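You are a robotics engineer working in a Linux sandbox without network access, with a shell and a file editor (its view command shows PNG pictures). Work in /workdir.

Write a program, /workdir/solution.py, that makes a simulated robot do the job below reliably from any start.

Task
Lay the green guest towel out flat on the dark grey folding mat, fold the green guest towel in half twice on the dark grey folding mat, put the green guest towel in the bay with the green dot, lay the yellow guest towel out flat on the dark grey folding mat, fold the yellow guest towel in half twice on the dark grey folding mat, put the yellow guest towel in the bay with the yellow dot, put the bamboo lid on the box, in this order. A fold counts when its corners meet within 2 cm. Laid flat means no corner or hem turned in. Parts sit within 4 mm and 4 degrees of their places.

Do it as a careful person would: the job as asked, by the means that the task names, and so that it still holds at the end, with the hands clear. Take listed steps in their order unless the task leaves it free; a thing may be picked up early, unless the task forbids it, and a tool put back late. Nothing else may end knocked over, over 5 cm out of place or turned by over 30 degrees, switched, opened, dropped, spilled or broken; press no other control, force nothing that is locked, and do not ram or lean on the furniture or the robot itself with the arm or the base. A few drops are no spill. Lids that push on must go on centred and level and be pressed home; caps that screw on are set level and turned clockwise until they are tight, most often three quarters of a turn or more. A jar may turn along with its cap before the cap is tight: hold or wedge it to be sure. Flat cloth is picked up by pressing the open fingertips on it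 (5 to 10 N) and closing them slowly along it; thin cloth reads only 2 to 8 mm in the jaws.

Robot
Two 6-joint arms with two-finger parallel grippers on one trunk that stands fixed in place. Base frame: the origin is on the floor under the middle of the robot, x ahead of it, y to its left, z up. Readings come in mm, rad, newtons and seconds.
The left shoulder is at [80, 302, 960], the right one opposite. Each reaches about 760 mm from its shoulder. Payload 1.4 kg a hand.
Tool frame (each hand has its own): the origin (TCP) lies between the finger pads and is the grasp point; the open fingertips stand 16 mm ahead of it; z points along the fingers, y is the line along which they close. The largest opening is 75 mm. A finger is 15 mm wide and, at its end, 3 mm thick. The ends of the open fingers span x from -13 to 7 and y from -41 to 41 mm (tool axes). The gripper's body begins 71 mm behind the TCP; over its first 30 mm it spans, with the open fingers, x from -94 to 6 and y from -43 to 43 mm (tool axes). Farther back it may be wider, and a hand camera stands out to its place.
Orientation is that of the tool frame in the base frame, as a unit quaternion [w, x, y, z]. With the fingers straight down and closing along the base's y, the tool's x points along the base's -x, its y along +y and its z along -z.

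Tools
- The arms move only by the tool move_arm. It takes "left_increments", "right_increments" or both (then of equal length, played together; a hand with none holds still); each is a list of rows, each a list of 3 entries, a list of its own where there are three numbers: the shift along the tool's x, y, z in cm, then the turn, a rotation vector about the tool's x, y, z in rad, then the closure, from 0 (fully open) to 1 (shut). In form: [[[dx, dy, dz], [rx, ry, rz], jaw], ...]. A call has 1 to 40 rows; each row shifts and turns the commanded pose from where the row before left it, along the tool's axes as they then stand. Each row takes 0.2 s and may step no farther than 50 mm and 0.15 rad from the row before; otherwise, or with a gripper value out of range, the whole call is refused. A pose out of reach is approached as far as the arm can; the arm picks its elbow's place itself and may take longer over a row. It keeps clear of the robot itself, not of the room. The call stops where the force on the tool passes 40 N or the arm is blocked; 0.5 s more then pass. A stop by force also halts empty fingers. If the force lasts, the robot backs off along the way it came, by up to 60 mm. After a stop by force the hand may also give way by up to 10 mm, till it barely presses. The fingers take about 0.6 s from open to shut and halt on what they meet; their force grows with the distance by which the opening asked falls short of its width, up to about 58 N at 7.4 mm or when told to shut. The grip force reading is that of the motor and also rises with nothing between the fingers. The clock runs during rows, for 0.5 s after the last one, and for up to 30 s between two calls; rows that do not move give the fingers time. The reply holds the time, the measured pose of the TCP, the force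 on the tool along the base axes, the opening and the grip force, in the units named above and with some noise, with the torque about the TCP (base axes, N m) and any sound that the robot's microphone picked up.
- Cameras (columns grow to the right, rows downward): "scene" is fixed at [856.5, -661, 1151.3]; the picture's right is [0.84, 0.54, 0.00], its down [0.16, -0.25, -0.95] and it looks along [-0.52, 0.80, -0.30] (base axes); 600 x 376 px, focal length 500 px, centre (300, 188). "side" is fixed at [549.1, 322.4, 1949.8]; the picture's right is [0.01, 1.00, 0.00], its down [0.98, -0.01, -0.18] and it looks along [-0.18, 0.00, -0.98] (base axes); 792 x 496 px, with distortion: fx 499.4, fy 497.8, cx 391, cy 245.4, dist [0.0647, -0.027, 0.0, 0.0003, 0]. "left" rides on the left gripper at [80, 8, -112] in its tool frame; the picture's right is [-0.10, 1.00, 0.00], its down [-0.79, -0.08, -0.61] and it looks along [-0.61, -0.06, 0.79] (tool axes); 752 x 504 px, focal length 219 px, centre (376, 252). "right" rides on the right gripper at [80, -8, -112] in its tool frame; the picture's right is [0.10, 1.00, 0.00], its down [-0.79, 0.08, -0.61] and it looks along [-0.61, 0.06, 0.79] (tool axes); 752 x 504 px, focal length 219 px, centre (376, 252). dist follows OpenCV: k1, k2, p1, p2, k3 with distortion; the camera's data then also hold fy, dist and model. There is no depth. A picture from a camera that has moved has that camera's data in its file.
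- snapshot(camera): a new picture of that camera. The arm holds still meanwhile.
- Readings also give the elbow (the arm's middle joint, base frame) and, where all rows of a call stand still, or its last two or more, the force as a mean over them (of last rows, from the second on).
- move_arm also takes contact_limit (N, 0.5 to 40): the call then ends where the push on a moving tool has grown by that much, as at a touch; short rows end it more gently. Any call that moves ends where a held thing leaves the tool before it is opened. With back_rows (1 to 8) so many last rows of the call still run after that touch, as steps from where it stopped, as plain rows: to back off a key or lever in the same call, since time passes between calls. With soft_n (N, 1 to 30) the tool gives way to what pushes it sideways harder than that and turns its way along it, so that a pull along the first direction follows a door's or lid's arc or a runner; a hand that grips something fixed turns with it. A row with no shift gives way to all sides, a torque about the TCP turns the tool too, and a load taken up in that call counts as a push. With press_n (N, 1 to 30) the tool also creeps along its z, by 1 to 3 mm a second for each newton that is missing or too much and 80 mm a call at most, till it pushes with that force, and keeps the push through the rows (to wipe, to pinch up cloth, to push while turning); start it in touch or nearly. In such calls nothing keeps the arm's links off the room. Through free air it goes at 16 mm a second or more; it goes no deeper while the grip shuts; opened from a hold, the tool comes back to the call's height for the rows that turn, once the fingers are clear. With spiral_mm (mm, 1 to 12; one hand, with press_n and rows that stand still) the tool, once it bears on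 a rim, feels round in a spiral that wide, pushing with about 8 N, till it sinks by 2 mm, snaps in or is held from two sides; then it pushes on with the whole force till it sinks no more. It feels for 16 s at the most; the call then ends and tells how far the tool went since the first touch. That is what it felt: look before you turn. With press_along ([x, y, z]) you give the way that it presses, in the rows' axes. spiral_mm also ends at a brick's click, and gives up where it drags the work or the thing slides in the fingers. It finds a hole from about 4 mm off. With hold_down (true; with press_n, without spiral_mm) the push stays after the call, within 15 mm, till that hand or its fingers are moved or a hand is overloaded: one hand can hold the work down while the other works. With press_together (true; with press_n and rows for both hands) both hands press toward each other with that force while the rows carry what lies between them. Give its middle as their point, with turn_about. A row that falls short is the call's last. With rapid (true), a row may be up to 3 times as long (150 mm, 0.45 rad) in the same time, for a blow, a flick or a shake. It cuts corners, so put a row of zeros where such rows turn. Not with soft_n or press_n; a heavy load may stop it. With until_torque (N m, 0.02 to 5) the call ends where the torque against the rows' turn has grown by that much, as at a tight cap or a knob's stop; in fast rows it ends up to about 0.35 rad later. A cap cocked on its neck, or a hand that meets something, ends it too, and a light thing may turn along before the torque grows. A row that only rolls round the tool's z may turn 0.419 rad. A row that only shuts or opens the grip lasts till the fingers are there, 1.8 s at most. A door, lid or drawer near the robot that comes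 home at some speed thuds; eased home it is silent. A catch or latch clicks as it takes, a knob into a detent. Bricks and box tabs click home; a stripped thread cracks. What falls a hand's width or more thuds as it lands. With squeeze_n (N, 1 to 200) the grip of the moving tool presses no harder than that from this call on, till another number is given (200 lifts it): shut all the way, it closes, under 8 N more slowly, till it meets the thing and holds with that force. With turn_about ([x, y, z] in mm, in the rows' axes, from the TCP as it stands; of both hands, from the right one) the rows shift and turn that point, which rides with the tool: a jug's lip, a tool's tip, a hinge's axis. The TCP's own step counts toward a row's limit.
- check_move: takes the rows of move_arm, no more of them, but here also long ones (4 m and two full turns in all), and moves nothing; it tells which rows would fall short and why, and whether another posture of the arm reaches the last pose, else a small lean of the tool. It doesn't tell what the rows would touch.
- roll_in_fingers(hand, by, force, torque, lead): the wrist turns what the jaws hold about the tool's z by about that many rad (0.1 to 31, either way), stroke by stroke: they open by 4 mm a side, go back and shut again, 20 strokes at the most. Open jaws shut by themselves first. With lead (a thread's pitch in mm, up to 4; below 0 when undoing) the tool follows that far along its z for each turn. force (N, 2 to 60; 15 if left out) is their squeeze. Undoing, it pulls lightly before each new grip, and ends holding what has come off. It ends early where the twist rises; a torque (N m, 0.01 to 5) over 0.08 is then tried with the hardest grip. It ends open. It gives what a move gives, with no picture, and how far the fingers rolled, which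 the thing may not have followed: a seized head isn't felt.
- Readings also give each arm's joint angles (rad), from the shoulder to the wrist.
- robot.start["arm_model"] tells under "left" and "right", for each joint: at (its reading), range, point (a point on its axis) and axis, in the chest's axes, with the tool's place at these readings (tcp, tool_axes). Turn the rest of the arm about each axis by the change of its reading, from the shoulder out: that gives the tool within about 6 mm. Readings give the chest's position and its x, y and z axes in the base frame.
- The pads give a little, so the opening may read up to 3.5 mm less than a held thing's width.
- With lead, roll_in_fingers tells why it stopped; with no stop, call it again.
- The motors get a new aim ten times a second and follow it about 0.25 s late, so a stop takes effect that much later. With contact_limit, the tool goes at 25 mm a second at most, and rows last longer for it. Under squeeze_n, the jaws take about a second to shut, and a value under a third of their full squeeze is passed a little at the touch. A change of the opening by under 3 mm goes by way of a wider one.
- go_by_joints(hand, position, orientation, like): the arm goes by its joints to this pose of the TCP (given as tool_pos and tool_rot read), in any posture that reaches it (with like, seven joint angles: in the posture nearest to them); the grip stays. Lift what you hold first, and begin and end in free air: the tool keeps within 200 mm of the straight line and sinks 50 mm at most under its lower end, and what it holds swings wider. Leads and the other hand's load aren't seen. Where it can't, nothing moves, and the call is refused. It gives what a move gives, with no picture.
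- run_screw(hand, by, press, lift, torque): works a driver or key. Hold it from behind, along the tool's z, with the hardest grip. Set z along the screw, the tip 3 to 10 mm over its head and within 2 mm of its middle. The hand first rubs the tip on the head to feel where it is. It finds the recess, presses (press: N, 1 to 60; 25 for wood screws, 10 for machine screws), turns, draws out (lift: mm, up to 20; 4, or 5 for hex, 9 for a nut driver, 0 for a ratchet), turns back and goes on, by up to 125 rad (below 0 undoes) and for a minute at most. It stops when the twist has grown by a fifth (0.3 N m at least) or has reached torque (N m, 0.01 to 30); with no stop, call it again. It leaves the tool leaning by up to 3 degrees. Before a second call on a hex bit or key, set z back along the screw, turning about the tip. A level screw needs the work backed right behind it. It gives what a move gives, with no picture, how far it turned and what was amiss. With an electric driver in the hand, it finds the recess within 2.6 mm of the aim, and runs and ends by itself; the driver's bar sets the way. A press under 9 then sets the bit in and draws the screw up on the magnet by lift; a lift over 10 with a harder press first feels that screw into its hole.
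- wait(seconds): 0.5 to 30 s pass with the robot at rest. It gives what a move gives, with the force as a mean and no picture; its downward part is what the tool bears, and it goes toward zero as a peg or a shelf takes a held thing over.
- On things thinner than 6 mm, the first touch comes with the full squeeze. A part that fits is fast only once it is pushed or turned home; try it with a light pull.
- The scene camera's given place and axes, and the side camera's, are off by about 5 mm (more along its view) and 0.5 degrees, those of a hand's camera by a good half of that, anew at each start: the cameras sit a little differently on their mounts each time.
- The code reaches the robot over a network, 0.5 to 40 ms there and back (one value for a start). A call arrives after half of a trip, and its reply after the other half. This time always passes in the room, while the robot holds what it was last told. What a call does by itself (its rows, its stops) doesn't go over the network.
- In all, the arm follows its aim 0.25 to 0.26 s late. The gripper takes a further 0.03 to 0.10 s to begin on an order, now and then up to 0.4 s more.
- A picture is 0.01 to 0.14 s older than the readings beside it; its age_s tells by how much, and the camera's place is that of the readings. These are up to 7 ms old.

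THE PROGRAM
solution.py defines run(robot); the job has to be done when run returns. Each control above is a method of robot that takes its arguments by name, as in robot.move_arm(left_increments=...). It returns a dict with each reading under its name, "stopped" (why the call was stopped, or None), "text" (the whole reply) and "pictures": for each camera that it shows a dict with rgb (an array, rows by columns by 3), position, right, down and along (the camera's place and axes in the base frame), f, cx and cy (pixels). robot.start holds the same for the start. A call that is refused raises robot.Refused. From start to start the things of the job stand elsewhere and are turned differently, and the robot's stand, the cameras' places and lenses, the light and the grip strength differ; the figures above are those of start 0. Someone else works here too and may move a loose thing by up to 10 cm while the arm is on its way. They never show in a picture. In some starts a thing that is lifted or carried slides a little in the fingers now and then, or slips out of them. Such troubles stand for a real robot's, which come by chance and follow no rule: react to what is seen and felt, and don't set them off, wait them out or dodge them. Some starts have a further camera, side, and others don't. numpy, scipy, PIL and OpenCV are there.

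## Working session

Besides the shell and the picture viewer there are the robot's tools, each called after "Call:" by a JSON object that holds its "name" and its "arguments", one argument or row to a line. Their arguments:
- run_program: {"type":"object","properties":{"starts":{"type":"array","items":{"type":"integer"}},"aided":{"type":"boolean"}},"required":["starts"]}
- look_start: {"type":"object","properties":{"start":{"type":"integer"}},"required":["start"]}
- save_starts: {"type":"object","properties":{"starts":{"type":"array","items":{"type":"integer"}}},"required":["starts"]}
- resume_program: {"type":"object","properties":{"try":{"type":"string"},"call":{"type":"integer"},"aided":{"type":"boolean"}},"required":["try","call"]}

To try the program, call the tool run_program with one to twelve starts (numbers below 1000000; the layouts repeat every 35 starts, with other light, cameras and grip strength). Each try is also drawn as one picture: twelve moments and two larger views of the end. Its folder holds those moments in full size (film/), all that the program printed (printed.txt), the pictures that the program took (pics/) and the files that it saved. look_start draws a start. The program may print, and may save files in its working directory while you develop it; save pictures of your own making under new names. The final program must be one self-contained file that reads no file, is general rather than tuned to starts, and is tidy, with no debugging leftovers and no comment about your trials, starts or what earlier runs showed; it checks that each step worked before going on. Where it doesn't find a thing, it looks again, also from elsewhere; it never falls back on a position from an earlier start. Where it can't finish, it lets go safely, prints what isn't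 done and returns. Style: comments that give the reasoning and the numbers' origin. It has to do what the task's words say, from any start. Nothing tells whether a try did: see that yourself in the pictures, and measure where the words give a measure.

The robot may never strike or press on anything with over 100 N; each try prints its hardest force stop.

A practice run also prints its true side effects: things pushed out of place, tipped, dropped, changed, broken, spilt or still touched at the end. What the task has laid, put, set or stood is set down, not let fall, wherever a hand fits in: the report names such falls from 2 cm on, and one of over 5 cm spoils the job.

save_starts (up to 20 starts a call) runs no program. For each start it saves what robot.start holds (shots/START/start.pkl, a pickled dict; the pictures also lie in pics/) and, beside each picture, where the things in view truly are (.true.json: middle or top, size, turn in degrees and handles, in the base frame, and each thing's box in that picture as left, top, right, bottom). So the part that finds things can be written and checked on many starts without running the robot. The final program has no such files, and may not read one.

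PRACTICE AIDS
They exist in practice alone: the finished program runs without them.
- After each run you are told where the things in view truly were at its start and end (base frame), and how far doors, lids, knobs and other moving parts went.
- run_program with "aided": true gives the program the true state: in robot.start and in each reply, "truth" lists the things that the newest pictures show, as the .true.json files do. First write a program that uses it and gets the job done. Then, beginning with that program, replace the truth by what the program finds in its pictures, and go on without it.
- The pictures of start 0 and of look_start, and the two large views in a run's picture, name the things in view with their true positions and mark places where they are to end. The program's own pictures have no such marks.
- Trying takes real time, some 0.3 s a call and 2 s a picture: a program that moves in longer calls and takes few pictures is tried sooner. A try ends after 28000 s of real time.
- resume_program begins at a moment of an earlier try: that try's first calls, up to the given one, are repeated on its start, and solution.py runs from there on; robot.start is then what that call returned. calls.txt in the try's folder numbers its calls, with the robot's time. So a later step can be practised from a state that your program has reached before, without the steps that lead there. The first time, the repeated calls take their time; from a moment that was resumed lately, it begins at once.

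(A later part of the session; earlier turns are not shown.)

```bash
cd /workdir; cat src/c_clear.py src/d_find.py src/e_cloth.py
```

```text
# ---------------------------------------------------------------------------------------------
# Clearance
# ---------------------------------------------------------------------------------------------

BEAM_FRONT, BEAM_TOP = 170.0, 866.0       # the robot's own beam with its margin, as check_move reports it


class Block:
    """An upright block on the table: middle, turn, half sizes, and the height of its top."""

    def __init__(self, middle, yaw, half, top):
        self.p, self.yaw, self.R, self.half, self.top = at(middle, TABLE), yaw, rot(UP * yaw), vec(*half), top

    def local(self, points):
        return (points - self.p) @ self.R

    def point(self, x, y, z=0.0):
        return self.p + self.R @ vec(x, y, z)

    def covers(self, points, margin=0.0):
        return (np.abs(self.local(points)[..., :2]) <= self.half + margin).all(-1)

    def corners(self):
        return np.array([self.point(*(self.half * (x, y)), z) for x in (-1, 1) for y in (-1, 1) for z in (0, self.top - TABLE)])

    def gap(self, points):
        """Distance from the nearest of the points; negative inside."""
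        over = np.c_[np.abs(self.local(points)[:, :2]) - self.half, points[:, 2] - self.top]
        return float((np.linalg.norm(np.maximum(over, 0), axis=1) + np.minimum(over.max(1), 0)).min())


def hand_points(p, R, width):
    """Points on the outside of the fingers, the gripper's body and the camera."""
    t = np.linspace(0, 1, 7)[:, None]
    wedge = np.vstack([(1 - t) * (x0, 3, 16) + t * (x1, 24, -60) for x0, x1 in ((7, 7), (-3, -44), (-13, -94))])
    wedge[:, 1] += width / 2
    camera = Arm.CAMERA + vec((20, 0, 0), (0, 25, 0), (0, -25, 0), (-35, 0, 0))
    return np.vstack([wedge, wedge * (1, -1, 1), camera]) @ R.T + p


def camera_height(p, R):
    """Over the table; the camera's housing reaches some 20 mm round its middle."""
    return (p + R @ Arm.CAMERA)[2] - 20 - TABLE


def arm_balls(arm, p, R):
    """The hand, wrist and forearm as a row of balls: their middles and radii."""
    elbow, hinge, wrist = arm.chain(p, R)[0][2:5]
    hand = vec((-3, 0, 0), (-20, 0, -35), (-15, 20, -75), (-15, -20, -75), (-68, 20, -75), (-68, -20, -75),
               (-44, 0, -125), (30, 0, -112), Arm.CAMERA) @ R.T + p
    forearm = [hinge + (elbow - hinge) * t for t in (0, 0.3, 0.6)]
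    return np.vstack([hand, wrist, forearm]), vec(25, 38, 44, 44, 44, 44, 38, 15, 29, 48, 50, 42, 42)


def arms_gap(first, second):
    """Free distance between two sets of balls."""
    return float((np.linalg.norm(first[0][:, None] - second[0], axis=2) - first[1][:, None] - second[1]).min())


def clears_beam(p, R, width):
    points = hand_points(p, R, width)
    return not ((points[:, 0] < BEAM_FRONT) & (points[:, 2] < BEAM_TOP)).any()


def touching(spot, R, height=0.0):
    """The TCP's place when the fingertips are this high over a spot of the table."""
    return at(spot, TABLE + height) - R[:, 2] * TIP


def can_stand(arm, p, R, blocks, width, push=0.0):
    """Whether the hand reaches this pose and the one 25 mm over it, clear of the beam and the blocks."""
    error = arm.tool_error(p, R)
    return (all(arm.chain(*nudged(p + UP * rise, R, -error))[2] > 0.1 for rise in (0, 25))
            and all(block.gap(hand_points(p, R, width)) > 4 for block in blocks)
            and clears_beam(*arm.command_for(p, R, push), width))


def level_lean(arm, spot, yaw, blocks, width, lean=0.0, height=0.0):
    """The lean, as near to the given one as can be, with which both fingertips stand on a spot; else None.

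    The hand leans about its closing line only, which keeps the tips level. Past 0.75 rad the camera would
    come down on the table.
    """
    leans = sorted(np.arange(-0.45, 0.76, 0.075), key=lambda angle: abs(angle - lean))
    for angle in leans:
        R = facing(yaw, angle)
        p = touching(spot, R, height)
        if arm.chain(p, R)[2] > 0 and can_stand(arm, p, R, blocks, width, PINCH_PUSH):
            return angle
    return None


# ---------------------------------------------------------------------------------------------
# Moving
# ---------------------------------------------------------------------------------------------

class Way:
    """A waypoint. What is left out stays as it was; width is the opening in mm, push in N."""

    def __init__(self, p=None, R=None, width=None, push=None):
        self.p, self.R, self.width, self.push = p, R, width, push

    def after(self, last):
        return Way(*(old if new is None else new for new, old in zip(vars(self).values(), vars(last).values())))

    def toward(self, end, t):
        return Way(self.p + (end.p - self.p) * t, self.R @ rot(rotvec(self.R.T @ end.R) * t),
                   self.width + (end.width - self.width) * t, self.push + (end.push - self.push) * t)


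def commands_along(arm, path):
    """The commands that take an arm along a path of true poses, the first of which is its present one."""
    return [Way(*arm.command, path[0].width, 0)] + [Way(*arm.command_for(way.p, way.R, way.push), way.width, 0)
                                                    for way in path[1:]]


def row(here, there):
    """The row of move_arm that leads from one command to the next."""
    return [(here.R.T @ (there.p - here.p) / 10).tolist(), rotvec(here.R.T @ there.R).tolist(),
            float(np.clip(1 - there.width / OPEN, 0, 1))]


class Body:
    """Moves both arms along waypoints given as true poses, and takes their pictures."""

    blocks = ()

    def __init__(self, robot):
        self.robot = robot
        self.reply = robot.start
        self.left, self.right = self.arms = [Arm(name, robot.start) for name in HANDS]

    def other(self, arm):
        return self.right if arm is self.left else self.left

    def plan(self, ways, step=45.0, rows=1):
        """One pose per row for each arm; each leg takes at least so many rows (0.2 s each) of at most step mm."""
        ways = {arm: way if isinstance(way, list) else [way] for arm, way in ways.items()}
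        paths = {arm: [Way(*arm.goal, OPEN * (1 - arm.jaw), arm.push)] for arm in ways}
        for leg in range(max(map(len, ways.values()))):
            ends = {arm: (way[leg] if leg < len(way) else Way()).after(paths[arm][-1]) for arm, way in ways.items()}
            count = int(np.ceil(max(max(rows, np.linalg.norm(end.p - paths[arm][-1].p) / step,
                                        np.linalg.norm(rotvec(paths[arm][-1].R.T @ end.R)) / max(0.135, step / 333))
                                    for arm, end in ends.items())))
            for arm, end in ends.items():
                paths[arm] += [paths[arm][-1].toward(end, (k + 1) / count) for k in range(count)]
        for arm, path in paths.items():
            for way in path[1:]:
                way.R = arm.leaned(way.p, way.R, room=0.05)
            gaps = [min([camera_height(way.p, way.R)] + [block.gap(hand_points(way.p, way.R, way.width))
                                                         for block in self.blocks]) for way in path]
            if min(gaps[1:]) < min(0, gaps[0] - 1):
                raise Trouble(f"the {arm.name} hand would hit something")
        gaps = [arms_gap(*(arm_balls(arm, paths[arm][k].p, paths[arm][k].R) if arm in paths else arm_balls(arm, *arm.goal)
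                           for arm in self.arms)) for k in range(len(next(iter(paths.values()))))]
        if min(gaps[1:]) < min(-4, gaps[0] - 3):
            raise Trouble("the arms would meet")
        return paths

    def allows(self, ways):
        """Whether these waypoints keep clear of the things on the table and, as the robot says, of the robot."""
        try:
            self.plan(ways)
            rows = {}
            for arm, path in self.plan(ways, step=150).items():
                path = commands_along(arm, path)
                rows[arm.name + "_increments"] = [row(a, b) for a, b in zip(path, path[1:])]
            return "would fall short" not in self.robot.check_move(**rows)["text"]
        except (Trouble, self.robot.Refused):
            return False

    def move(self, ways, step=45.0, rows=1, rest=0, **options):
        """ways: {arm: Way or list of Ways}, played together; rest rows follow for the arms to come to a stand."""
        paths = self.plan(ways, step, rows)
        for arm, path in paths.items():
            if np.linalg.norm(path[-1].p - path[0].p) > 100:
                arm.trim = np.zeros(6)
        self.play({arm: commands_along(arm, path) for arm, path in paths.items()}, rest, options)
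        for arm, path in paths.items():
            arm.goal, arm.push = (path[-1].p, path[-1].R), path[-1].push

    def settle(self, arms, tolerance=1.5):
        """Friction leaves a hand up to a centimetre off its goal: add what is missing to the command."""
        for _ in range(5):
            misses = {arm: np.r_[arm.goal[0] - arm.pose[0], rotvec(arm.goal[1] @ arm.pose[1].T)] for arm in arms}
            misses = {arm: miss for arm, miss in misses.items()
                      if np.linalg.norm(miss[:3]) > tolerance or np.linalg.norm(miss[3:]) > 0.015 * tolerance}
            if not misses:
                return
            for arm, miss in misses.items():
                arm.trim = np.clip(arm.trim + miss, *np.outer((-1, 1), (30, 30, 30, 0.1, 0.1, 0.1)))
            self.move({arm: Way() for arm in misses})

    def play(self, commands, rest, options):
        """Send commanded poses as rows, split where they exceed a row's 50 mm or 0.15 rad."""
        rows = {arm: [] for arm in commands}
        for k in range(1, len(next(iter(commands.values())))):
            legs = {arm: path[k - 1:k + 1] for arm, path in commands.items()}
            parts = int(np.ceil(max(max(np.linalg.norm(b.p - a.p) / 49.5, np.linalg.norm(rotvec(a.R.T @ b.R)) / 0.148, 1)
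                                    for a, b in legs.values())))
            for arm, (a, b) in legs.items():
                rows[arm] += [row(a.toward(b, part / parts), a.toward(b, (part + 1) / parts)) for part in range(parts)]
        for arm in rows:
            rows[arm] += [[[0, 0, 0], [0, 0, 0], rows[arm][-1][2]]] * rest
        for first in range(0, len(next(iter(rows.values()))), 40):
            self.call("move_arm", **{arm.name + "_increments": r[first:first + 40] for arm, r in rows.items()}, **options)
            for arm in rows:
                arm.jaw = rows[arm][first:first + 40][-1][2]
            why = self.reply["stopped"] or ("as far as the arm can" in self.reply["text"] and "out of reach")
            if why:
                self.call("move_arm", **{arm.name + "_increments": [[[0, 0, 0], [0, 0, 0], arm.jaw]] * 2 for arm in rows})
                for arm in rows:
                    arm.resync()
                raise Trouble(f"a move ended early: {why}")
        for arm, path in commands.items():
            arm.command = path[-1].p, path[-1].R

    def call(self, control, **arguments):
        try:
            self.reply = getattr(self.robot, control)(**arguments)
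        except self.robot.Refused as refusal:
            raise Trouble(f"refused: {refusal}") from None
        for arm in self.arms:
            arm.read(self.reply)

    def hand_view(self, arm, picture=None):
        """A picture of the arm's camera, with its own hand and the other arm blanked."""
        view = View(picture or self.robot.snapshot(camera=arm.name)["pictures"][arm.name])
        other = self.other(arm)
        corners = np.vstack([np.eye(3), -np.eye(3)]) * 1.4
        view.hide(hand_hulls(*arm.reading, arm.width) + hand_hulls(*other.reading, other.width)
                  + [middle + radius * corners for middle, radius in zip(*arm_balls(other, *other.reading))])
        return view


# ---------------------------------------------------------------------------------------------
# Finding things
# ---------------------------------------------------------------------------------------------

class Map:
    """A square-celled grid on a level plane; rows run along the block's x, columns along its y."""

    def __init__(self, block, cell):
        self.block, self.cell = block, cell
        x, y = (np.arange(-half, half + cell / 2, cell) for half in block.half)
        self.points = at(block.p, block.top) + x[:, None, None] * block.R[:, 0] + y[:, None] * block.R[:, 1]

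    def colours(self, view):
        return view.sample(view.pixels(self.points))

    def place(self, cells):
        """Base-frame points of (row, column) pairs."""
        return self.points[0, 0] + self.cell * np.asarray(cells, float) @ self.block.R[:, :2].T

    def cells(self, points):
        return (points - self.points[0, 0]) @ self.block.R[:, :2] / self.cell

    def read(self, image, points):
        return ndimage.map_coordinates(image, np.moveaxis(self.cells(points), -1, 0), order=1, mode="nearest")


def best_rectangle(grid, inside, around, half, yaws, band=25.0):
    """The rectangle that gathers the most of inside within it and of around in a band round it."""
    reach = int((np.hypot(*half) + band) / grid.cell) + 1
    cells = np.mgrid[-reach:reach + 1, -reach:reach + 1].transpose(1, 2, 0) * grid.cell
    best = -np.inf, None, None
    for yaw in yaws:
        beyond = (np.abs(cells @ (grid.block.R.T @ rot(UP * yaw))[:2, :2]) - half).max(2)
        within = ramp(beyond, grid.cell / 2, -grid.cell / 2)
        score = sum(cv2.filter2D(np.float32(image), -1, np.float32(weights), borderType=cv2.BORDER_CONSTANT)
                    for image, weights in ((inside, within), (around, ramp(beyond - band, grid.cell / 2, -grid.cell / 2) - within))) / within.sum()
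        if score.max() > best[0]:
            best = float(score.max()), grid.points.reshape(-1, 3)[score.argmax()], yaw
    return best


def shifted(image, offset):
    """The image as seen from offset (rows, columns) further on."""
    return cv2.warpAffine(image, vec((1, 0, -offset[1]), (0, 1, -offset[0])), image.shape[1::-1], borderValue=(np.nan,) * 3)


def find_mat(views):
    """The mat's rough pose, and the share of its border that supports it.

    A hand camera's place is not yet known to better than 25 mm on the table, so each edge may be that far off.
    """
    grid = Map(Block(vec(450, 50), 0, (450, 700), TABLE), 4.0)
    count = 24
    evidence = np.zeros((count,) + grid.points.shape[:2], np.float32)
    for view in views:
        colours = cv2.GaussianBlur(grid.colours(view), (3, 3), 0.6)
        for k in range(count):
            step = heading(2 * np.pi * k / count)[:2]
            inside = shifted(colours, -2 * step)
            light, greener, bluer = tints(shifted(colours, 2 * step) - inside)
            edge = ramp(light, 0.1, 0.25) * ramp(greener, 0.03, 0.08) * ramp(bluer, 0.04, 0.1) * (bluer < 0.3)
            edge = np.nan_to_num(edge * (np.abs(tints(inside)[2] - 0.05) < 0.2) * (np.abs(tints(inside)[1] - 0.03) < 0.13))
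            straight = np.nan_to_num(np.mean([shifted(edge, step[::-1] * (t, -t)) for t in range(-6, 7, 2)], 0)) ** 2
            evidence[k] += cv2.GaussianBlur(cv2.dilate(straight, np.ones((5, 5))), (0, 0), 3) / len(views)
    evidence = np.sqrt(evidence)
    best = 0, None
    for yaw in np.radians(np.arange(-75, 76, 1.5)):
        outline = Outline(rectangle(*MAT, 0, MAT_EDGE)).placed(np.zeros(3), rot(UP * yaw))
        score = np.mean([np.nan_to_num(shifted(evidence[round(bearing(np.cross(along, UP)) * count / (2 * np.pi)) % count],
                                               np.rint(point[:2] / grid.cell)))
                         for point, along in zip(outline.points[1::3], outline.along[1::3])], 0)
        if score.max() > best[0]:
            best = float(score.max()), Block(grid.points.reshape(-1, 3)[score.argmax()], yaw, MAT, TABLE)
    return best[::-1]


def find_case(views, area, top, without=(), flat=False):
    """The rough pose of a bamboo rectangle of the box's size, and its score (1 at best).

    The walls of the box seem to lean differently in each view, so only what all views take for bamboo counts;
    for the flat lid it is what most of them do.
    """
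    grid = Map(Block(area.p, area.yaw, area.half, top), 4.0)
    colours = [cv2.GaussianBlur(grid.colours(view), (3, 3), 0.6) for view in views]
    wood = np.ma.masked_invalid([np.maximum(bamboo(c), 0.6 * green(c)) for c in colours])
    wood = (np.ma.median(wood, 0) if flat else wood.min(0)).filled(np.nan)
    inside, around = np.nan_to_num(2 * wood - 1), np.nan_to_num(0.5 - wood)
    for block in without:
        inside[block.covers(grid.points, -20)] = -1
    score, middle, yaw = best_rectangle(grid, inside, around, CASE, area.yaw + np.radians(np.arange(-90, 90, 3)))
    return Block(middle, yaw, CASE, top), score


def refine_case(views, case, foot, spread=10.0):
    """Fit the outline of the box or the lid to its edges. Returns it with its uncertainty in mm.

    A side that faces the camera ends at its foot, one that faces away at its top.
    """
    covariance = np.diag(vec(spread, spread, 0.01, 1e-4, 1e-4, spread / 200) ** 2)
    for view in views:
        eye = case.local(view.p)
        lines = []
        for a, b, kind in rectangle(*case.half, 0, BAMBOO_EDGE):
            faces = np.cross(np.subtract(b, a), UP) @ (eye - a) > 0
            lines.append((at(a, (foot if faces else case.top) - TABLE), at(b, (foot if faces else case.top) - TABLE), kind))
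        change, information, fits = align(view, Outline(lines).placed(case.p, case.R), case.p, np.zeros(6), covariance)
        if fits >= 12:
            case = Block(case.p - change[:3], case.yaw - change[5], case.half, case.top)
            # Views differ by about a millimetre, however many edges they show.
            blur = np.diag(vec(1, 1, 1, 0.004, 0.004, 0.004) ** 2)
            covariance = np.linalg.inv(np.linalg.inv(covariance) + np.linalg.inv(np.linalg.inv(information) + blur))
    return case, float(np.sqrt(np.linalg.eigvalsh(covariance[:2, :2]).max()))


def green_dots(views, case):
    """How much of a green dot shows in the middle of either half of a case, from -x to +x."""
    dots = []
    for x in (-BAY, BAY):
        grid = Map(Block(case.point(x, 0), case.yaw, (45, 45), BOX_FLOOR), 3.0)
        dots.append(max(np.nansum(green(grid.colours(view))) * 9 / (np.pi * 25 ** 2) for view in views))
    return dots


# ---------------------------------------------------------------------------------------------
# The towel's outline
# ---------------------------------------------------------------------------------------------

SPACING = 2.0       # mm between the points of an outline


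def line_through(points):
    """A point and the direction of the best line, pointing from the first point to the last, and the scatter."""
    middle = points.mean(0)
    _, spread, axes = np.linalg.svd(points - middle, full_matrices=False)
    return middle, axes[0] * np.sign(axes[0] @ (points[-1] - points[0])), spread[1] / np.sqrt(len(points))


def crossing(first, second):
    (p, d), (q, e) = first[:2], second[:2]
    return p + d * np.cross(q - p, e)[2] / np.cross(d, e)[2]


class Corner:
    """A point of the outline that juts out: one of the towel's own corners, or just the end of a fold."""

    def __init__(self, shape, index, reach):
        self.index = index
        sides = [line_through(shape.at(index + way * np.arange(3, max(7, min(20, room - 2)))))
                 for way, room in zip((-1, 1), reach)]
        self.angle = float(np.arccos(np.clip(sides[0][1] @ sides[1][1], -1, 1)))
        self.inward = unit(sides[0][1] + sides[1][1])
        self.tip = crossing(*sides) if 0.3 < self.angle < 2.8 else shape.at(index)
        self.blunt = float(np.linalg.norm(shape.at(index + np.arange(-5, 6)) - self.tip, axis=1).min())
        if self.blunt > 8:
            self.tip = shape.at(index)
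        self.wavy = max(side[2] for side in sides)
        fan = np.array([self.tip + rot(UP * turn * self.angle) @ self.inward * radius
                        for radius in (14, 20, 26, 32, 38, 44) for turn in (-0.25, -0.12, 0, 0.12, 0.25)])
        self.shading = float(np.std(shape.grid.read(shape.light, fan)))
        self.hidden = bool(shape.grid.read(shape.near_unseen, self.tip[None])[0] > 0.5)
        self.odds = (np.exp(-((self.angle - 1.53) / 0.45) ** 2 - (self.blunt / 6) ** 2 - (self.wavy / 1.5) ** 2
                            - (self.shading / 0.15) ** 2) * (0.2 if self.hidden else 1))


class Shape:
    """A towel as seen from above: its outline, anticlockwise, and the corners of that."""

    def __init__(self, grid, cover, light):
        self.grid, self.light = grid, light
        self.near_unseen = np.float32(ndimage.binary_dilation(np.isnan(cover), iterations=int(10 / grid.cell)))
        cover = cv2.GaussianBlur(np.nan_to_num(cover), (0, 0), 1.2 / grid.cell)
        labels, count = ndimage.label(ndimage.binary_opening(cover > 0.5, iterations=2))
        sizes = np.bincount(labels.ravel())[1:] * grid.cell ** 2
        if not count or sizes.max() < 5000:
            raise Trouble("the towel is not in sight")
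        self.mask = ndimage.binary_fill_holes(ndimage.binary_dilation(labels == sizes.argmax() + 1, iterations=3)
                                              & (cover > 0.5))
        self.area = self.mask.sum() * grid.cell ** 2
        self.middle = at(grid.place(ndimage.center_of_mass(self.mask)), TABLE)
        contours = cv2.findContours(np.uint8(self.mask), cv2.RETR_EXTERNAL, cv2.CHAIN_APPROX_NONE)[0]
        points = grid.place(max(contours, key=len)[:, 0, ::-1])
        points[:, 2] = TABLE
        points = ndimage.gaussian_filter1d(points, 1.5 / grid.cell, axis=0, mode="wrap")
        if np.cross(points - self.middle, np.roll(points, -1, 0) - self.middle)[:, 2].sum() < 0:
            points = points[::-1]
        way = np.r_[0, np.cumsum(np.linalg.norm(np.roll(points, -1, 0) - points, axis=1))]
        self.outline = np.array([np.interp(np.arange(0, way[-1], SPACING), way[:-1], column, period=way[-1])
                                 for column in points.T]).T
        self.whole = grid.read(self.near_unseen, self.outline).mean() < 0.02
        self.turn = self.turning(8)
        peaks = np.flatnonzero((np.abs(self.turn) > 0.55)
                               & (np.abs(self.turn) == ndimage.maximum_filter1d(np.abs(self.turn), 13, mode="wrap")))
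        gaps = (np.roll(peaks, -1) - peaks - 1) % len(self.outline) + 1
        self.corners = [Corner(self, peak, (gaps[k - 1], gaps[k])) for k, peak in enumerate(peaks) if self.turn[peak] > 0]

    def at(self, index):
        return self.outline[index % len(self.outline)]

    def turning(self, reach):
        before = self.outline - np.roll(self.outline, reach, 0)
        after = np.roll(self.outline, -reach, 0) - self.outline
        return np.arctan2(np.cross(before, after)[:, 2], (before * after).sum(1))

    def square(self):
        """The four corners, anticlockwise, if the towel lies open with none turned in; else None."""
        corners = sorted(sorted(self.corners, key=lambda corner: -corner.odds)[:4], key=lambda corner: corner.index)
        if len(corners) < 4 or not self.whole or any(abs(c.angle - np.pi / 2) > 0.5 or c.blunt > 7 for c in corners):
            return None
        tips = np.array([corner.tip for corner in corners])
        sides = np.linalg.norm(tips - np.roll(tips, 1, 0), axis=1)
        spanned = np.cross(tips[2] - tips[0], tips[3] - tips[1])[2] / 2
        return tips if sides.min() > 0.75 * TOWEL and sides.max() < 1.08 * TOWEL and abs(self.area / spanned - 1) < 0.08 else None

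    def sides(self, yaw):
        """The best line along each of four sides that face about yaw, then a quarter turn further, and so on."""
        normals = np.cross(np.roll(self.outline, -4, 0) - np.roll(self.outline, 4, 0), UP)
        lines = []
        for k in range(4):
            out = heading(yaw + k * np.pi / 2)
            facing_out = normals @ out > 0.85 * np.linalg.norm(normals, axis=1)
            if facing_out.sum() < 20:
                raise Trouble("the towel has no four straight sides")
            points = self.outline[facing_out]
            lines.append(line_through(points[np.argsort(points @ np.cross(UP, out))][4:-4]))
        return lines

    def rectangle(self, yaw):
        """The outline as a block turned by about yaw, and how far (mm) it sticks out of that."""
        for _ in range(2):
            lines = self.sides(yaw)
            yaw += np.mean([wrap(bearing(line[1]) - yaw, np.pi / 2) for line in lines])
        front, left, back, right = (line[0] @ heading(yaw + k * np.pi / 2) for k, line in enumerate(lines))
        block = Block(rot(UP * yaw) @ vec(front - back, left - right, 0) / 2, yaw, ((front + back) / 2, (left + right) / 2), TABLE)
        return block, float((np.abs(block.local(self.outline)[:, :2]) - block.half).max())

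    def hem(self, corner, way):
        """How many points the outline runs on from a corner (way: +1 or -1) without a kink."""
        count = 12
        while count * SPACING < TOWEL and abs(self.turn[(corner.index + way * count) % len(self.turn)]) < 0.5:
            count += 1
        return count


def cloth(colours, colour):
    """1 for the towel of that colour (for yellow, bamboo too), 0 for the mat and the table."""
    return green(colours) if colour == "green" else ramp(colours[..., 1] - colours[..., 2], 0.1, 0.6)


def at_fingertip(arm, view, colour, blocks):
    """Whether the towel's colour fills the place just ahead of either fingertip."""
    view = view.without(blocks if colour == "yellow" else [])
    p, R = arm.pose
    patch = vec(*[(0, arm.width / 2 - inward, ahead) for inward in (0, 4, 8) for ahead in (30, 40, 50)])
    shares = np.nan_to_num(cloth(view.sample(view.pixels(np.array([patch, patch * (1, -1, 1)]) @ R.T + p)), colour))
    return bool(shares.mean(1).max() > 0.6)


def towel_shape(views, colour, area, blocks):
    """The outline of the towel of that colour within an area of the table. What lies higher seems to shift from
    view to view, so only what all views take for towel counts."""
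    grid = Map(Block(area.p, area.yaw, area.half, TABLE + 5), 1.25)
    covers, lights = [], []
    for view in views:
        colours = grid.colours(view.without(blocks))
        light, greener, bluer = tints(colours)
        grey = (np.abs(greener - 0.03) < 0.1) & (np.abs(bluer - 0.05) < 0.15) & (light < np.nanmedian(light) + 0.1)
        if grey.sum() > 2000:
            colours = colours - np.median(colours[grey], 0)       # the mat sets the white balance
        covers.append(cloth(colours, colour))
        lights.append(colours.mean(2))
    seen = np.maximum(np.isfinite(lights).sum(0), 1)
    return Shape(grid, np.fmin.reduce(covers), np.nansum(lights, 0) / seen)
```

```bash
cd /workdir; cat src/f_look.py src/h_fold.py src/j_job.py dev.py
```

```text
# ---------------------------------------------------------------------------------------------
# Looking round
# ---------------------------------------------------------------------------------------------

def aside(arm):
    """Where a hand waits: high on its own side, out of the other one's way."""
    p = vec(270, 360 * arm.side, 1000)
    return Way(p, arm.downward(p, 0, 0.2))


class Watcher(Body):
    """Knows where the mat, the box, the lid and the towels are."""

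    def __init__(self, robot):
        super().__init__(robot)
        self.mat = self.work = self.box = self.lid = None
        self.places, self.outlines = {}, {}
        self.obstacles = None

    @property
    def blocks(self):
        """What the hands must keep clear of."""
        return [block for block in (self.box, self.lid) if block] if self.obstacles is None else self.obstacles

    @contextlib.contextmanager
    def among(self, blocks):
        """Keep clear of these blocks only, for a while."""
        self.obstacles = blocks
        try:
            yield
        finally:
            self.obstacles = None

    def look(self, arm):
        return placed_view(arm, self.hand_view(arm), self.mat)

    def get_bearings(self):
        """Find the mat, calibrate both arms on it, and find the box, the lid and the towels."""
        views = [self.hand_view(self.arms[HANDS.index(name)], picture) if name in HANDS else View(picture)
                 for name, picture in self.robot.start["pictures"].items()]
        for x, y, yaw in ((280, 200, -0.2), (280, 320, 0.5), (330, 130, -0.6)):
            self.move({arm: Way(p := vec(x, y * arm.side, 1020), arm.downward(p, yaw * arm.side, 0.3), OPEN)
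                       for arm in self.arms}, rest=1)
            views += [self.hand_view(arm) for arm in self.arms]
            self.mat, support = find_mat(views)
            if support > 0.3:
                break
        else:
            raise Trouble("the mat was not found")
        self.work = self.choose_work()
        views = self.survey(self.work.p)
        # Unlike postures let the errors of the single joints be told apart.
        for x, y, z, yaw, lean in ((-70, 130, 150, -1.3, 0.1), (30, 120, 190, -0.7, 0.5), (40, 160, 150, 0.3, 0.45),
                                   (-110, 230, 260, 0.3, 0.15)):
            self.move({arm: Way(p := arm.nearer(self.work.point(x, y * arm.side, z), 0.6),
                                arm.downward(p, self.work.yaw + yaw * arm.side, lean)) for arm in self.arms}, rest=1)
            views += [self.look(arm) for arm in self.arms]
        for side in (0, 1, -1):
            if side:
                views += self.survey(self.mat.point(0, 300 * side))
            with contextlib.suppress(Trouble):
                self.find_box_and_lid(views)
                break
        else:
            raise Trouble("the box and its lid were not found")
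        for colour in COLOURS:
            self.places[colour] = self.mat.p
            with contextlib.suppress(Trouble):
                self.places[colour] = towel_shape(views[:2], colour, self.around_mat(), self.blocks).middle

    def around_mat(self):
        return Block(self.mat.p, self.mat.yaw, self.mat.half + (110, 90), TABLE)

    def choose_work(self, shun=None):
        """The square of the mat where each hand best reaches its side of a towel, away from the point shun."""
        def cost(square):
            reach = max(dist(square.point(x, 100 * arm.side), arm.foot) for arm in self.arms for x in (-100, 100))
            near = square.corners()[:, 0].min()
            tight = sum(max(0, 45 - block.gap(square.corners())) for block in self.blocks)
            crowded = 0 if shun is None else max(0, 235 - np.abs(square.local(shun)).max())
            return reach + 2 * max(0, 295 - near) + 2 * tight + 1.5 * crowded

        return min((Block(self.mat.point(x, y), self.mat.yaw + turn, (TOWEL / 2, TOWEL / 2), TABLE)
                    for x in range(-40, 41, 10) for y in range(-105, 106, 10) for turn in (0, -np.pi / 2, np.pi / 2)), key=cost)

    def whole_table(self):
        return Block(self.mat.p, self.mat.yaw, self.mat.half + (200, 400), TABLE)

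    def find_box_and_lid(self, views):
        """Both are bamboo rectangles of one size; the box is the one with a green dot on its floor."""
        guess = find_case(views, self.whole_table(), BOX_SEEN, [self.mat])[0]
        if max(green_dots(views, guess)) < 0.3:
            guess = find_case(views, self.whole_table(), BOX_SEEN, [self.mat, guess])[0]
        box = refine_case(views, Block(guess.p, guess.yaw, CASE, BOX_TOP), TABLE, 20)[0]
        dots = green_dots(views, box)
        if max(dots) < 0.3:
            raise Trouble("the box with its dots was not found")
        self.box = Block(box.p, box.yaw + np.pi * (dots[1] > dots[0]), CASE, BOX_TOP)        # green lies toward -x
        self.lid = self.lid_in(views, self.whole_table(), 0, [self.mat, self.box])

    def box_in(self, views):
        """The box near where it was last seen; its dots may be covered by now."""
        area = Block(self.box.p, self.box.yaw, (330, 250), TABLE)
        guess, score = find_case(views, area, BOX_SEEN)
        if score < 0.6:
            raise Trouble("the box was not found")
        yaw = self.box.yaw + wrap(guess.yaw - self.box.yaw, np.pi)
        box, doubt = refine_case(views, Block(guess.p, yaw, CASE, BOX_TOP), TABLE, 12)
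        self.note("box", box, score, doubt)
        if doubt > 2.5:
            raise Trouble("the box's edges were not found")
        return box

    def lid_in(self, views, area, rise, without):
        """The lid within an area; rise is the height of what it lies on."""
        guess, score = find_case(views, area, TABLE + rise + PLUG + PLATE, without, flat=True)
        lid, doubt = refine_case(views, guess, TABLE + rise + PLUG, 8)
        self.note("lid", lid, score, doubt)
        if score < 0.55 or doubt > 2.5:
            raise Trouble("the lid was not found")
        return lid

    def survey(self, target, turn=0.0, close=False):
        """A picture by each hand, which shows 240 mm round the target (close: 150 mm) short of the fingers."""
        height, back = (900, 10) if close else (1045, 92)
        ways = {}
        for arm in self.arms:
            yaw = self.work.yaw + turn - 0.2 * arm.side
            p = at(target, height) - back * heading(yaw) + 115 * arm.side * heading(self.work.yaw + np.pi / 2)
            p = arm.nearer(vec(max(p[0], 270), p[1], p[2]), 0.45)
            ways[arm] = Way(p, arm.downward(p, yaw, 0.3), OPEN, 0)
        self.reach(ways)
        return [self.look(arm) for arm in self.arms]

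    def route(self, ways, then=()):
        """Waypoints through free air to these poses, after which the poses in then can follow; None if there are none.

        A hand that has no part in it is put aside. The arms go at once if they pass each other, else one makes way.
        """
        ways = {arm: ways.get(arm) or aside(arm) for arm in self.arms}
        high = {arm: Way(at(arm.goal[0], max(arm.goal[0][2], 880))) for arm in self.arms}
        routes = [{arm: [ways[arm]] for arm in self.arms}, {arm: [high[arm], ways[arm]] for arm in self.arms}]
        routes += [{arm: [high[arm], Way(), ways[arm], Way()], other: [high[other], aside(other), Way(), ways[other]]}
                   for arm, other in (self.arms, self.arms[::-1])]
        for route in routes:
            if self.allows({arm: route[arm] + [poses.get(arm, Way()) for poses in then] for arm in self.arms}):
                return route
        return None

    def reach(self, ways):
        route = self.route(ways)
        if route is None:
            raise Trouble("no free way for the arms")
        self.move(route, rest=1)

    def towel(self, colour, close=False):
        """The towel's outline. If part of it is hidden, it is looked at from elsewhere as well."""
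        views, shape = [], None
        clinging = dict.fromkeys(self.arms, 0)
        for turn, fallback in ((0, self.places[colour]), (0.35, self.mat.point(0, 130)), (-0.35, self.mat.point(0, -130))):
            views += self.survey(shape.middle if shape else fallback, turn, close and not turn)
            for arm, view in zip(self.arms, views[-2:]):
                clinging[arm] += at_fingertip(arm, view, colour, self.blocks)
                if clinging[arm] == 2:
                    raise Snag(arm)
            try:
                shape = towel_shape(views, colour, self.around_mat(), self.blocks)
            except Trouble:
                continue
            self.places[colour], self.outlines[colour] = shape.middle, shape.outline
            if turn or (shape.whole and not any(clinging.values())):
                return shape
        raise Trouble(f"the {colour} towel was not found")


# ---------------------------------------------------------------------------------------------
# Folding
# ---------------------------------------------------------------------------------------------

# A towel lifted along its middle line hangs in two equal halves, and is folded once it is laid down on
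# one of them. Rows: how far short of the crest's place, the fingertips' height, the hand's roll. The long
# drag keeps the hems from curling under, and the roll turns the pinch the way the crest will lie.
FOLD_PATH = ((205, 130, 0.2), (175, 106, 0.3), (125, 86, 0.45), (75, 56, 0.7), (35, 28, 0.9), (0, 18, 0.9))
FIRST_BIAS = 4.0        # the half that comes to lie on top goes round the crest, which takes up some cloth

# The second fold turns one end of the strip over onto the other, which keeps its layers from slipping.
# Rows: share of the way, the fingertips' height, share of the roll.
TURN_PATH = ((0.12, 55, 0.2), (0.35, 80, 0.55), (0.6, 80, 0.85), (0.85, 55, 1), (1, 30, 1))
TURN_ROLL = 0.55
END_WIDTH = 56.0
END_FLAP = 40.0         # from the end to the inner fingertip: a shorter flap slips out, a longer one stays bent back
END_DEPTH = 42.0        # from the hems, whose corners matter; the creased side follows by itself


class Folder(Spreader):
    """Folds a flat towel in half twice."""

    def first_fold(self, colour, tips):
        """Each hand takes the middle of a side; the crest is laid toward the robot. Returns the strip, x to its hems."""
        middles = (tips + np.roll(tips, -1, 0)) / 2
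        options = []
        for k in range(4):
            across = unit(middles[k] - middles[k - 2])
            ahead = np.cross(across, UP)
            stands = {}
            for arm, edge in zip(self.arms, (middles[k], middles[k - 2])):
                spot, yaw = edge - 22 * arm.side * across + FIRST_BIAS * ahead, bearing(-arm.side * across)
                lean = level_lean(arm, spot, yaw, self.blocks, PINCH_WIDTH, 0.3)
                if lean is not None:
                    stands[arm] = spot, facing(yaw, lean)
            if len(stands) == 2:
                options.append((wrap(self.work.yaw - bearing(ahead)), stands))
        for swing, stands in sorted(options, key=lambda option: abs(option[0])):
            crest, poses = self.doubling(stands, swing)
            if poses:
                break
        else:
            raise Trouble("the hands do not reach the towel's sides")
        self.pinch(stands, exact=True)
        self.note("pinched", stands)
        self.move_pair(poses, step=25)
        self.check_hold(stands)
        self.release(stands, 35)
        self.places[colour] = crest + TOWEL / 4 * heading(self.work.yaw)
        shape = self.towel(colour, close=True)
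        strip, excess = shape.rectangle(self.work.yaw)
        self.note("folded", colour, 1, shape, strip, excess)
        if abs(strip.half[0] * 2 - 128) > 7 or abs(strip.half[1] * 2 - SPAN) > 10 or excess > 9:
            raise Trouble("the first fold is not even")
        return strip

    def doubling(self, stands, swing):
        """The place for the crest, as near to that in the work square as the rolled hands have room, and the poses
        that lift the cloth at the stands, turn it by swing and lay it down there. No poses if there is no room."""
        middle = np.mean([spot for spot, _ in stands.values()], 0)
        way, turn = -heading(self.work.yaw), rot(UP * swing)
        wanted = self.work.p + 100 * way
        while wanted[0] < 375:      # the rolled hands need this much room behind them
            wanted = wanted - 5 * way

        def laying(crest, short, height, roll):
            return standing({arm: (crest - short * way + turn @ (spot - middle), tipped(turn @ R, -way, roll))
                             for arm, (spot, R) in stands.items()}, height)

        def has_room(crest):
            return all(can_stand(arm, end.p - back * end.R[:, 2], end.R, self.blocks, OPEN)
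                       for arm, end in laying(crest, *FOLD_PATH[-1]).items() for back in (0, 35))

        shifts = [short * -way + beside * np.cross(UP, way) for short in range(0, 131, 10) for beside in range(-90, 91, 10)]
        for crest in itertools.islice(filter(has_room, wanted + sorted(shifts, key=np.linalg.norm)), 0, 30, 5):
            poses = [standing(stands, 125, width=0, push=0)] + [laying(crest, *row) for row in FOLD_PATH]
            if self.route(standing(stands, 70, width=PINCH_WIDTH), [standing(stands, 0, push=PINCH_PUSH)] + poses):
                return crest, poses
        return wanted, None

    def second_fold(self, colour, strip):
        """One hand pinches an end of the strip, one fingertip on it and one beyond it, and lays it on the other end.
        Returns the stack, x to its first hems."""
        others = [outline for name, outline in self.outlines.items() if name != colour]
        options = []
        for arm, way in itertools.product(self.arms, (strip.R[:, 1], -strip.R[:, 1])):
            edge = strip.point(strip.half[0] - END_DEPTH, 0) - strip.half[1] * way
            spot = edge + (END_FLAP - END_WIDTH / 2) * way
            crowded = any((np.linalg.norm(outline - (spot - END_WIDTH / 2 * way), axis=1) < 15).any() for outline in others)
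            for lean in {level_lean(arm, spot, strip.yaw, self.blocks, END_WIDTH, lean) for lean in (0, 0.3, 0.6)} - {None}:
                options.append((dist(spot, arm.foot) / 300 + abs(lean) + 2 * crowded, arm, way, edge, spot, facing(strip.yaw, lean)))
        for _, arm, way, edge, spot, R in sorted(options, key=lambda option: option[0]):
            stands = {arm: (spot, R)}
            over, away = turning(spot, edge + (2 * strip.half[1] - END_FLAP - 18) * way, R)
            if self.route(standing(stands, 70, width=END_WIDTH),
                          [standing(stands, 0, push=PINCH_PUSH)] + [{arm: pose} for pose in over + away]):
                break
        else:
            raise Trouble("no hand reaches an end of the strip")
        touched = self.pinch(stands, END_WIDTH, exact=True, height=3, push=8)[arm]
        # The inner fingertip has drawn the whole strip along with it, and lifts the flap between it and the end.
        flap = (touched - edge) @ way + END_WIDTH / 2
        over, away = turning(arm.tip, arm.tip + (2 * strip.half[1] - 2 * flap + arm.width / 2 - 2) * way, R)
        self.note("end", arm, way, flap, arm.tip - touched)
        self.move({arm: over}, step=20)
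        self.settle([arm], 2.5)
        self.check_hold([arm])
        self.note("end", arm, way, flap, arm.tip - touched)
        self.move({arm: away[0]}, rest=1)
        self.move({arm: away[1:]}, step=11)
        self.places[colour] = strip.p + TOWEL / 5 * way
        shape = self.towel(colour, close=True)
        stack, excess = shape.rectangle(strip.yaw)
        self.note("folded", colour, 2, shape, stack, excess)
        if np.abs(stack.half * 2 - TOWEL / 2).max() > 30:
            raise Trouble("the second fold is not even")
        return stack


def turning(start, end, R):
    """The waypoints that carry a pinched end from start over to end, and those that then draw the fingers out of it."""
    way = unit(at(end - start, 0))

    def pose(spot, height, roll, width):
        rolled = tipped(R, -way, roll * TURN_ROLL)
        return Way(touching(spot, rolled, height), rolled, width, 0)

    return ([pose(start + (end - start) * share, height, roll, 0) for share, height, roll in TURN_PATH],
            [pose(end + beyond * way, height, roll, 40) for beyond, height, roll in ((0, 30, 1), (32, 44, 0.7), (70, 64, 0.4), (73, 105, 0))])


# ---------------------------------------------------------------------------------------------
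# The job
# ---------------------------------------------------------------------------------------------

class Job(Packer):

    def do_towel(self, colour, waiting):
        """Flat, folded twice, into its bay; a fold that comes out uneven is begun again from the flat towel."""
        for _ in range(4):
            try:
                self.work = self.choose_work(self.places[waiting] if waiting else None)
                self.note("work", self.mat.local(self.work.p)[:2])
                if waiting:
                    self.make_room(waiting)
                strip = self.first_fold(colour, self.lay_flat(colour))
                self.stow(colour, self.second_fold(colour, strip))
                return
            except Trouble as trouble:
                self.recover(trouble)
        raise Trouble(f"the {colour} towel is not folded and in its bay")

    def work_through(self):
        steps = [("finding the mat, the box and the lid", self.get_bearings),
                 ("the green towel", lambda: self.do_towel("green", "yellow")),
                 ("the yellow towel", lambda: self.do_towel("yellow", None)),
                 ("the lid", self.put_lid_on)]
        for k, (_, step) in enumerate(steps):
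            try:
                step()
            except Trouble as trouble:
                self.recover(trouble)
                print(f"Stopped: {trouble}. Not done: {', '.join(name for name, _ in steps[k:])}.")
                break
        with contextlib.suppress(Trouble):
            self.reach({})


def run(robot):
    Job(robot).work_through()
import time, pickle, glob, os
def load():
    src=''.join(open(f).read() for f in sorted(glob.glob('/workdir/src/*.py')))
    return src
import linecache; _s=load(); linecache.cache['src']=(len(_s),None,_s.splitlines(True),'src'); exec(compile(_s,'src','exec'),globals())
class Rec:
    """wraps the robot: logs calls, saves pictures with the truth"""
    def __init__(s,robot):
        s._r=robot; s.start=robot.start; s.Refused=robot.Refused; s.f=open('log.txt','w'); s.t0=time.time(); s.last=robot.start; s.truth={}; s.n=0; s.tag=''; s.shots=[]; s.quiet=False
        s._t(robot.start)
    def _t(s,r):
        for t in r.get('truth') or []: s.truth[t['name']]=t
    def T(s,name): return [t for n,t in s.truth.items() if name in n][0]
    def corners(s,c='green'): return np.array(s.T(c+' guest')['own_corners'])
    def log(s,*a): print('[%.0f/%.1f]'%(time.time()-s.t0,s.last['time']),*[np.round(x,1).tolist() if isinstance(x,np.ndarray) else (round(x,2) if isinstance(x,float) else x) for x in a],file=s.f,flush=True)
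    def tlog(s,c):
        t=s.T(c+' guest'); s.log('   truth',c,np.array(t['own_corners']).astype(int).tolist(),t['lies_open'],t['top_z'])
    def __getattr__(s,name):
        def f(**k):
            r=getattr(s._r,name)(**k); s._t(r); s.calls=getattr(s,'__dict__').get('calls',0)+1
            if name=='snapshot':
                c=k['camera']; P=r['pictures'][c]; s.n+=1; fn=f's{s.n:03d}_{s.tag}_{c}.png'
                cv2.imwrite(fn,np.asarray(P['rgb'])[...,::-1])
                s.shots.append(dict(file=fn,cam=c,call=s.calls,pic={a:b for a,b in P.items() if a!='rgb'},truth=list(s.truth.values()),r={a:b for a,b in s.last.items() if a not in('pictures','truth','text','arm_model')}))
                pickle.dump(s.shots,open('shots.pkl','wb'))
            elif 'time' in r:
                s.last=r
                odd=[l[:150] for l in r['text'].split('\n') if any(w in l for w in('short','sound','heard','stopped'))]
                if odd or not s.quiet:
                    s.log('#%d'%s.calls,*[x for h in HANDS if h+'_increments' in k for x in(h[0].upper(),len(k[h+'_increments']),np.array(r[h+'_tool_pos']).round().astype(int),'F',np.array(r.get(h+'_mean force',r[h+'_wrist_force'])),'w',r[h+'_grip_width'],r[h+'_grip_force'])],*odd)
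            return r
        return f
TOP=[c for c in (globals().get(n) for n in('Job','Packer','Folder','Spreader')) if c][0]
def startno(): return int(os.getcwd().split('start')[-1].split('_')[0])
def runno(): return int(os.getcwd().split('/')[-1][:3])
class Dev(TOP):
    def __init__(s,robot,state=None):
        s.rec=Rec(robot); s.rec.quiet=True; super().__init__(s.rec); s.log=s.rec.log; s.states={}; s.nshape=0; s.viewids=[]
        if state:
            run,call=state; S=pickle.load(open(glob.glob('/workdir/runs/%s/states.pkl'%run)[0],'rb')); d=S[max(k for k in S if k<=call)]
            s.rec.calls=call; s.rec.truth={**d['truth'],**s.rec.truth}
            for a,(e,i) in zip(s.arms,d['arms']): a.errors,a.information=e,i; a.resync(); a.jaw=1. if a.width<20 else a.jaw
            for k in('mat','work','box','lid'): setattr(s,k,Block(*d[k]))
            s.places=d['places']
    lay_step=30
    def laying_path(s,*a): return laying_path(*a)
    def get_bearings(s): super().get_bearings(); s.report()
    def save(s):
        if s.lid:
            s.states[s.rec.calls]=dict(arms=[(a.errors,a.information) for a in s.arms],places=dict(s.places),truth=dict(s.rec.truth),**{k:(b.p,b.yaw,b.half,b.top) for k in('mat','work','box','lid') for b in [getattr(s,k)]})
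            pickle.dump(s.states,open('states.pkl','wb'))
    def look(s,arm):
        v=super().look(arm); s.rec.shots[-1]['fit']=(v.p,v.R,v.fits); pickle.dump(s.rec.shots,open('shots.pkl','wb')); s.viewids.append(s.rec.n); s.save(); return v
    def towel(s,c,**k):
        s.viewids=[]; s.colour=c; return super().towel(c,**k)
    def own(s,p):
        """truth -> the program's frame"""
        m=s.rec.T('folding mat'); return (np.array(p,float)-m['top'])@rot(UP*np.radians(m['yaw']+90))@s.mat.R.T+s.mat.p
    def tc(s,c): return s.own(s.rec.corners(c))
    def aided(s): return bool(s.rec.truth)
    def report(s):
        if not s.aided(): return
        m=s.rec.T('folding mat'); out=['mat',s.mat.p[:2]-m['top'][:2],np.degrees(s.mat.yaw)-m['yaw']-90,'work',s.mat.local(s.work.p)[:2],round(np.degrees(s.work.yaw-s.mat.yaw))]
        for n,b in(('towel box',s.box),('lid',s.lid)):
            t=s.rec.T(n); out+=[n,(b.p-s.own(t['centre']))[:2],wrap(np.degrees(b.yaw-s.mat.yaw)-t['yaw']+m['yaw'],180)]
        s.log(*out,'fits',[x['fit'][2] for x in s.rec.shots if 'fit' in x])
    def note(s,kind,*a):
        if kind=='shape':
            c,sh,tips=a; s.nshape+=1; s.colour=c; t=s.rec.T(c+' guest') if s.aided() else None
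            C=s.tc(c) if t else np.zeros((0,3)); s.C=C
            s.log('SHAPE',s.nshape,'#%d'%s.rec.calls,c,'area %.2f'%(sh.area/62500),'whole' if sh.whole else 'PART',*(['open',t['lies_open'],'top',int(t['top_z'])] if t else []),*(['far-left-near-right',np.linalg.norm(q-np.roll(q,1,0),axis=1).astype(int),'diag',int(dist(q[0],q[2])),int(dist(q[1],q[3]))] if tips is not None and (q:=np.roll(tips,-int(np.argmax(s.work.local(tips)@vec(1,1,0))),0)) is not None else []),'at',s.work.local(sh.middle)[:2].astype(int))
            s.rec.f.flush(); s.shapes=getattr(s,'shapes',[])+[dict(n=s.nshape,colour=c,views=list(s.viewids),C=C,call=s.rec.calls,grips=[],truth=t,middle=sh.middle)]; pickle.dump(s.shapes,open('shapes.pkl','wb'))
        elif kind=='choice':
            s.shapes[-1]['grips']=a[1]; s.shapes[-1].setdefault('tried',[]).append(a); pickle.dump(s.shapes,open('shapes.pkl','wb'))
            s.log('   choice',float(a[0]),*[('c' if k else 'h')+('%d:%d'%(d.argmin(),d.min()) if len(d) else '') for p,k in a[1] for d in [np.linalg.norm((s.C-p)[:,:2],axis=1)]])
        elif kind=='pinched':
            if s.aided():
                for x in a[0]: s.look(x)
                C=s.tc(s.colour); T=[x.pose[0]+TIP*x.pose[1][:,2] for x in a[0]]; y=[x.pose[1][:,1] for x in a[0]][0]; y=y*np.sign(y@(heading(s.work.yaw)+heading(s.work.yaw+np.pi/2))); m=np.mean(T,0)
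                s.log('   pinched: corners along closing line',np.round((C-m)@y).astype(int),'miss',*[np.round(t-sp)[:2].astype(int) for t,(sp,_) in zip(T,a[0].values())])
        elif kind=='folded':
            c,k,sh,b,ex=a; s.log('FOLD%d'%k,'#%d'%s.rec.calls,c,'size',b.half*2,'excess',ex,'area %.3f'%(sh.area/62500),'yaw',int(np.degrees(b.yaw-s.work.yaw))); s.rel(b.R[:,0],c,'F%d'%k)
            s.folds=getattr(s,'folds',[])+[dict(k=k,colour=c,views=list(s.viewids),C=s.tc(c) if s.aided() else None,call=s.rec.calls,block=(b.p,b.yaw,b.half),excess=ex)]; pickle.dump(s.folds,open('folds.pkl','wb'))
        elif kind in('stowed','over bay'):
            s.rel(s.box.R[:,0],a[0],kind+' #%d'%s.rec.calls)
            s.folds=getattr(s,'folds',[])+[dict(k=3 if kind=='stowed' else 4,colour=a[0],views=list(s.viewids[-2:]),C=s.tc(a[0]) if s.aided() else None,call=s.rec.calls,block=(s.bay(a[0]),s.work.yaw,(80,80)),excess=0)]; pickle.dump(s.folds,open('folds.pkl','wb'))
            if s.aided() and kind=='stowed': s.log('   off bay',(s.own(s.rec.T(a[0]+' guest')['centre'])-s.bay(a[0]))[:2])
        elif kind=='room':
            s.log('ROOM #%d'%s.rec.calls,a[0],'area %.2f'%(a[1].area/62500),'depth',float(a[2])); s.shapes=getattr(s,'shapes',[])+[dict(n=0,colour=a[0],views=list(s.viewids),C=s.tc(a[0]) if s.aided() else np.zeros((0,3)),middle=a[1].middle,call=s.rec.calls,grips=[])]
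        elif kind=='end':
            arm,way,flap,d=a; s.log('   end',arm.name,'way',int(round(way@s.work.R[:,1])),'flap',float(flap),'moved',float(d@way),'z',float(arm.tip[2]-740))
        elif kind=='box':
            s.log('BOX #%d'%s.rec.calls,'score',a[1],'doubt',a[2],'moved',(a[0].p-s.box.p)[:2],*(['est-true',(a[0].p-s.own(s.rec.T('towel box')['centre']))[:2]] if s.aided() else []))
        elif kind=='lid':
            s.log('LID #%d'%s.rec.calls,'score',a[1],'doubt',a[2]); s.box and s.lidlog(a[0])
        elif kind=='lifted':
            s.aided() and s.hand_view(a[0]); s.log('   hand',a[0].pose[0],'F',a[0].force,'w',a[0].width); s.lidlog(s.box)
        else: s.log('  ',kind,*a)
    def lidlog(s,b):
        if s.aided():
            t=s.rec.T('lid'); x=s.rec.T('towel box'); m=s.rec.T('folding mat')
            s.log('   est-true',(b.p-s.own(t['centre']))[:2],wrap(np.degrees(b.yaw-s.mat.yaw)-t['yaw']+m['yaw'],180),'lid-box',np.subtract(t['centre'],x['centre'])[:2],wrap(t['yaw']-x['yaw'],180),'z',t['foot_top_z'],'tilt',t['tilt'],'box',np.subtract(x['centre'],m['top'])[:2])
    def pinch(s,stands,*a,**k):
        try: return super().pinch(stands,*a,**k)
        finally: s.log('   pinch',*[(x.name[0],x.width,s.reply[x.name+'_grip_force']) for x in stands])
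    def rel(s,n,c='green',tag=''):
        if not s.aided(): return
        C=s.tc(c); e=np.cross(UP,n); D=C-C.mean(0); t=s.rec.T(c+' guest')
        s.log('  ',tag,'n',np.round(D@n).astype(int),'e',np.round(D@e).astype(int),'z',C[:,2].astype(int)-740,'xy',round(max(dist(a,b) for a in C for b in C)),'3d',round(max(np.linalg.norm(a-b) for a in C for b in C)),t['lies_open'],int(t['top_z']))
```

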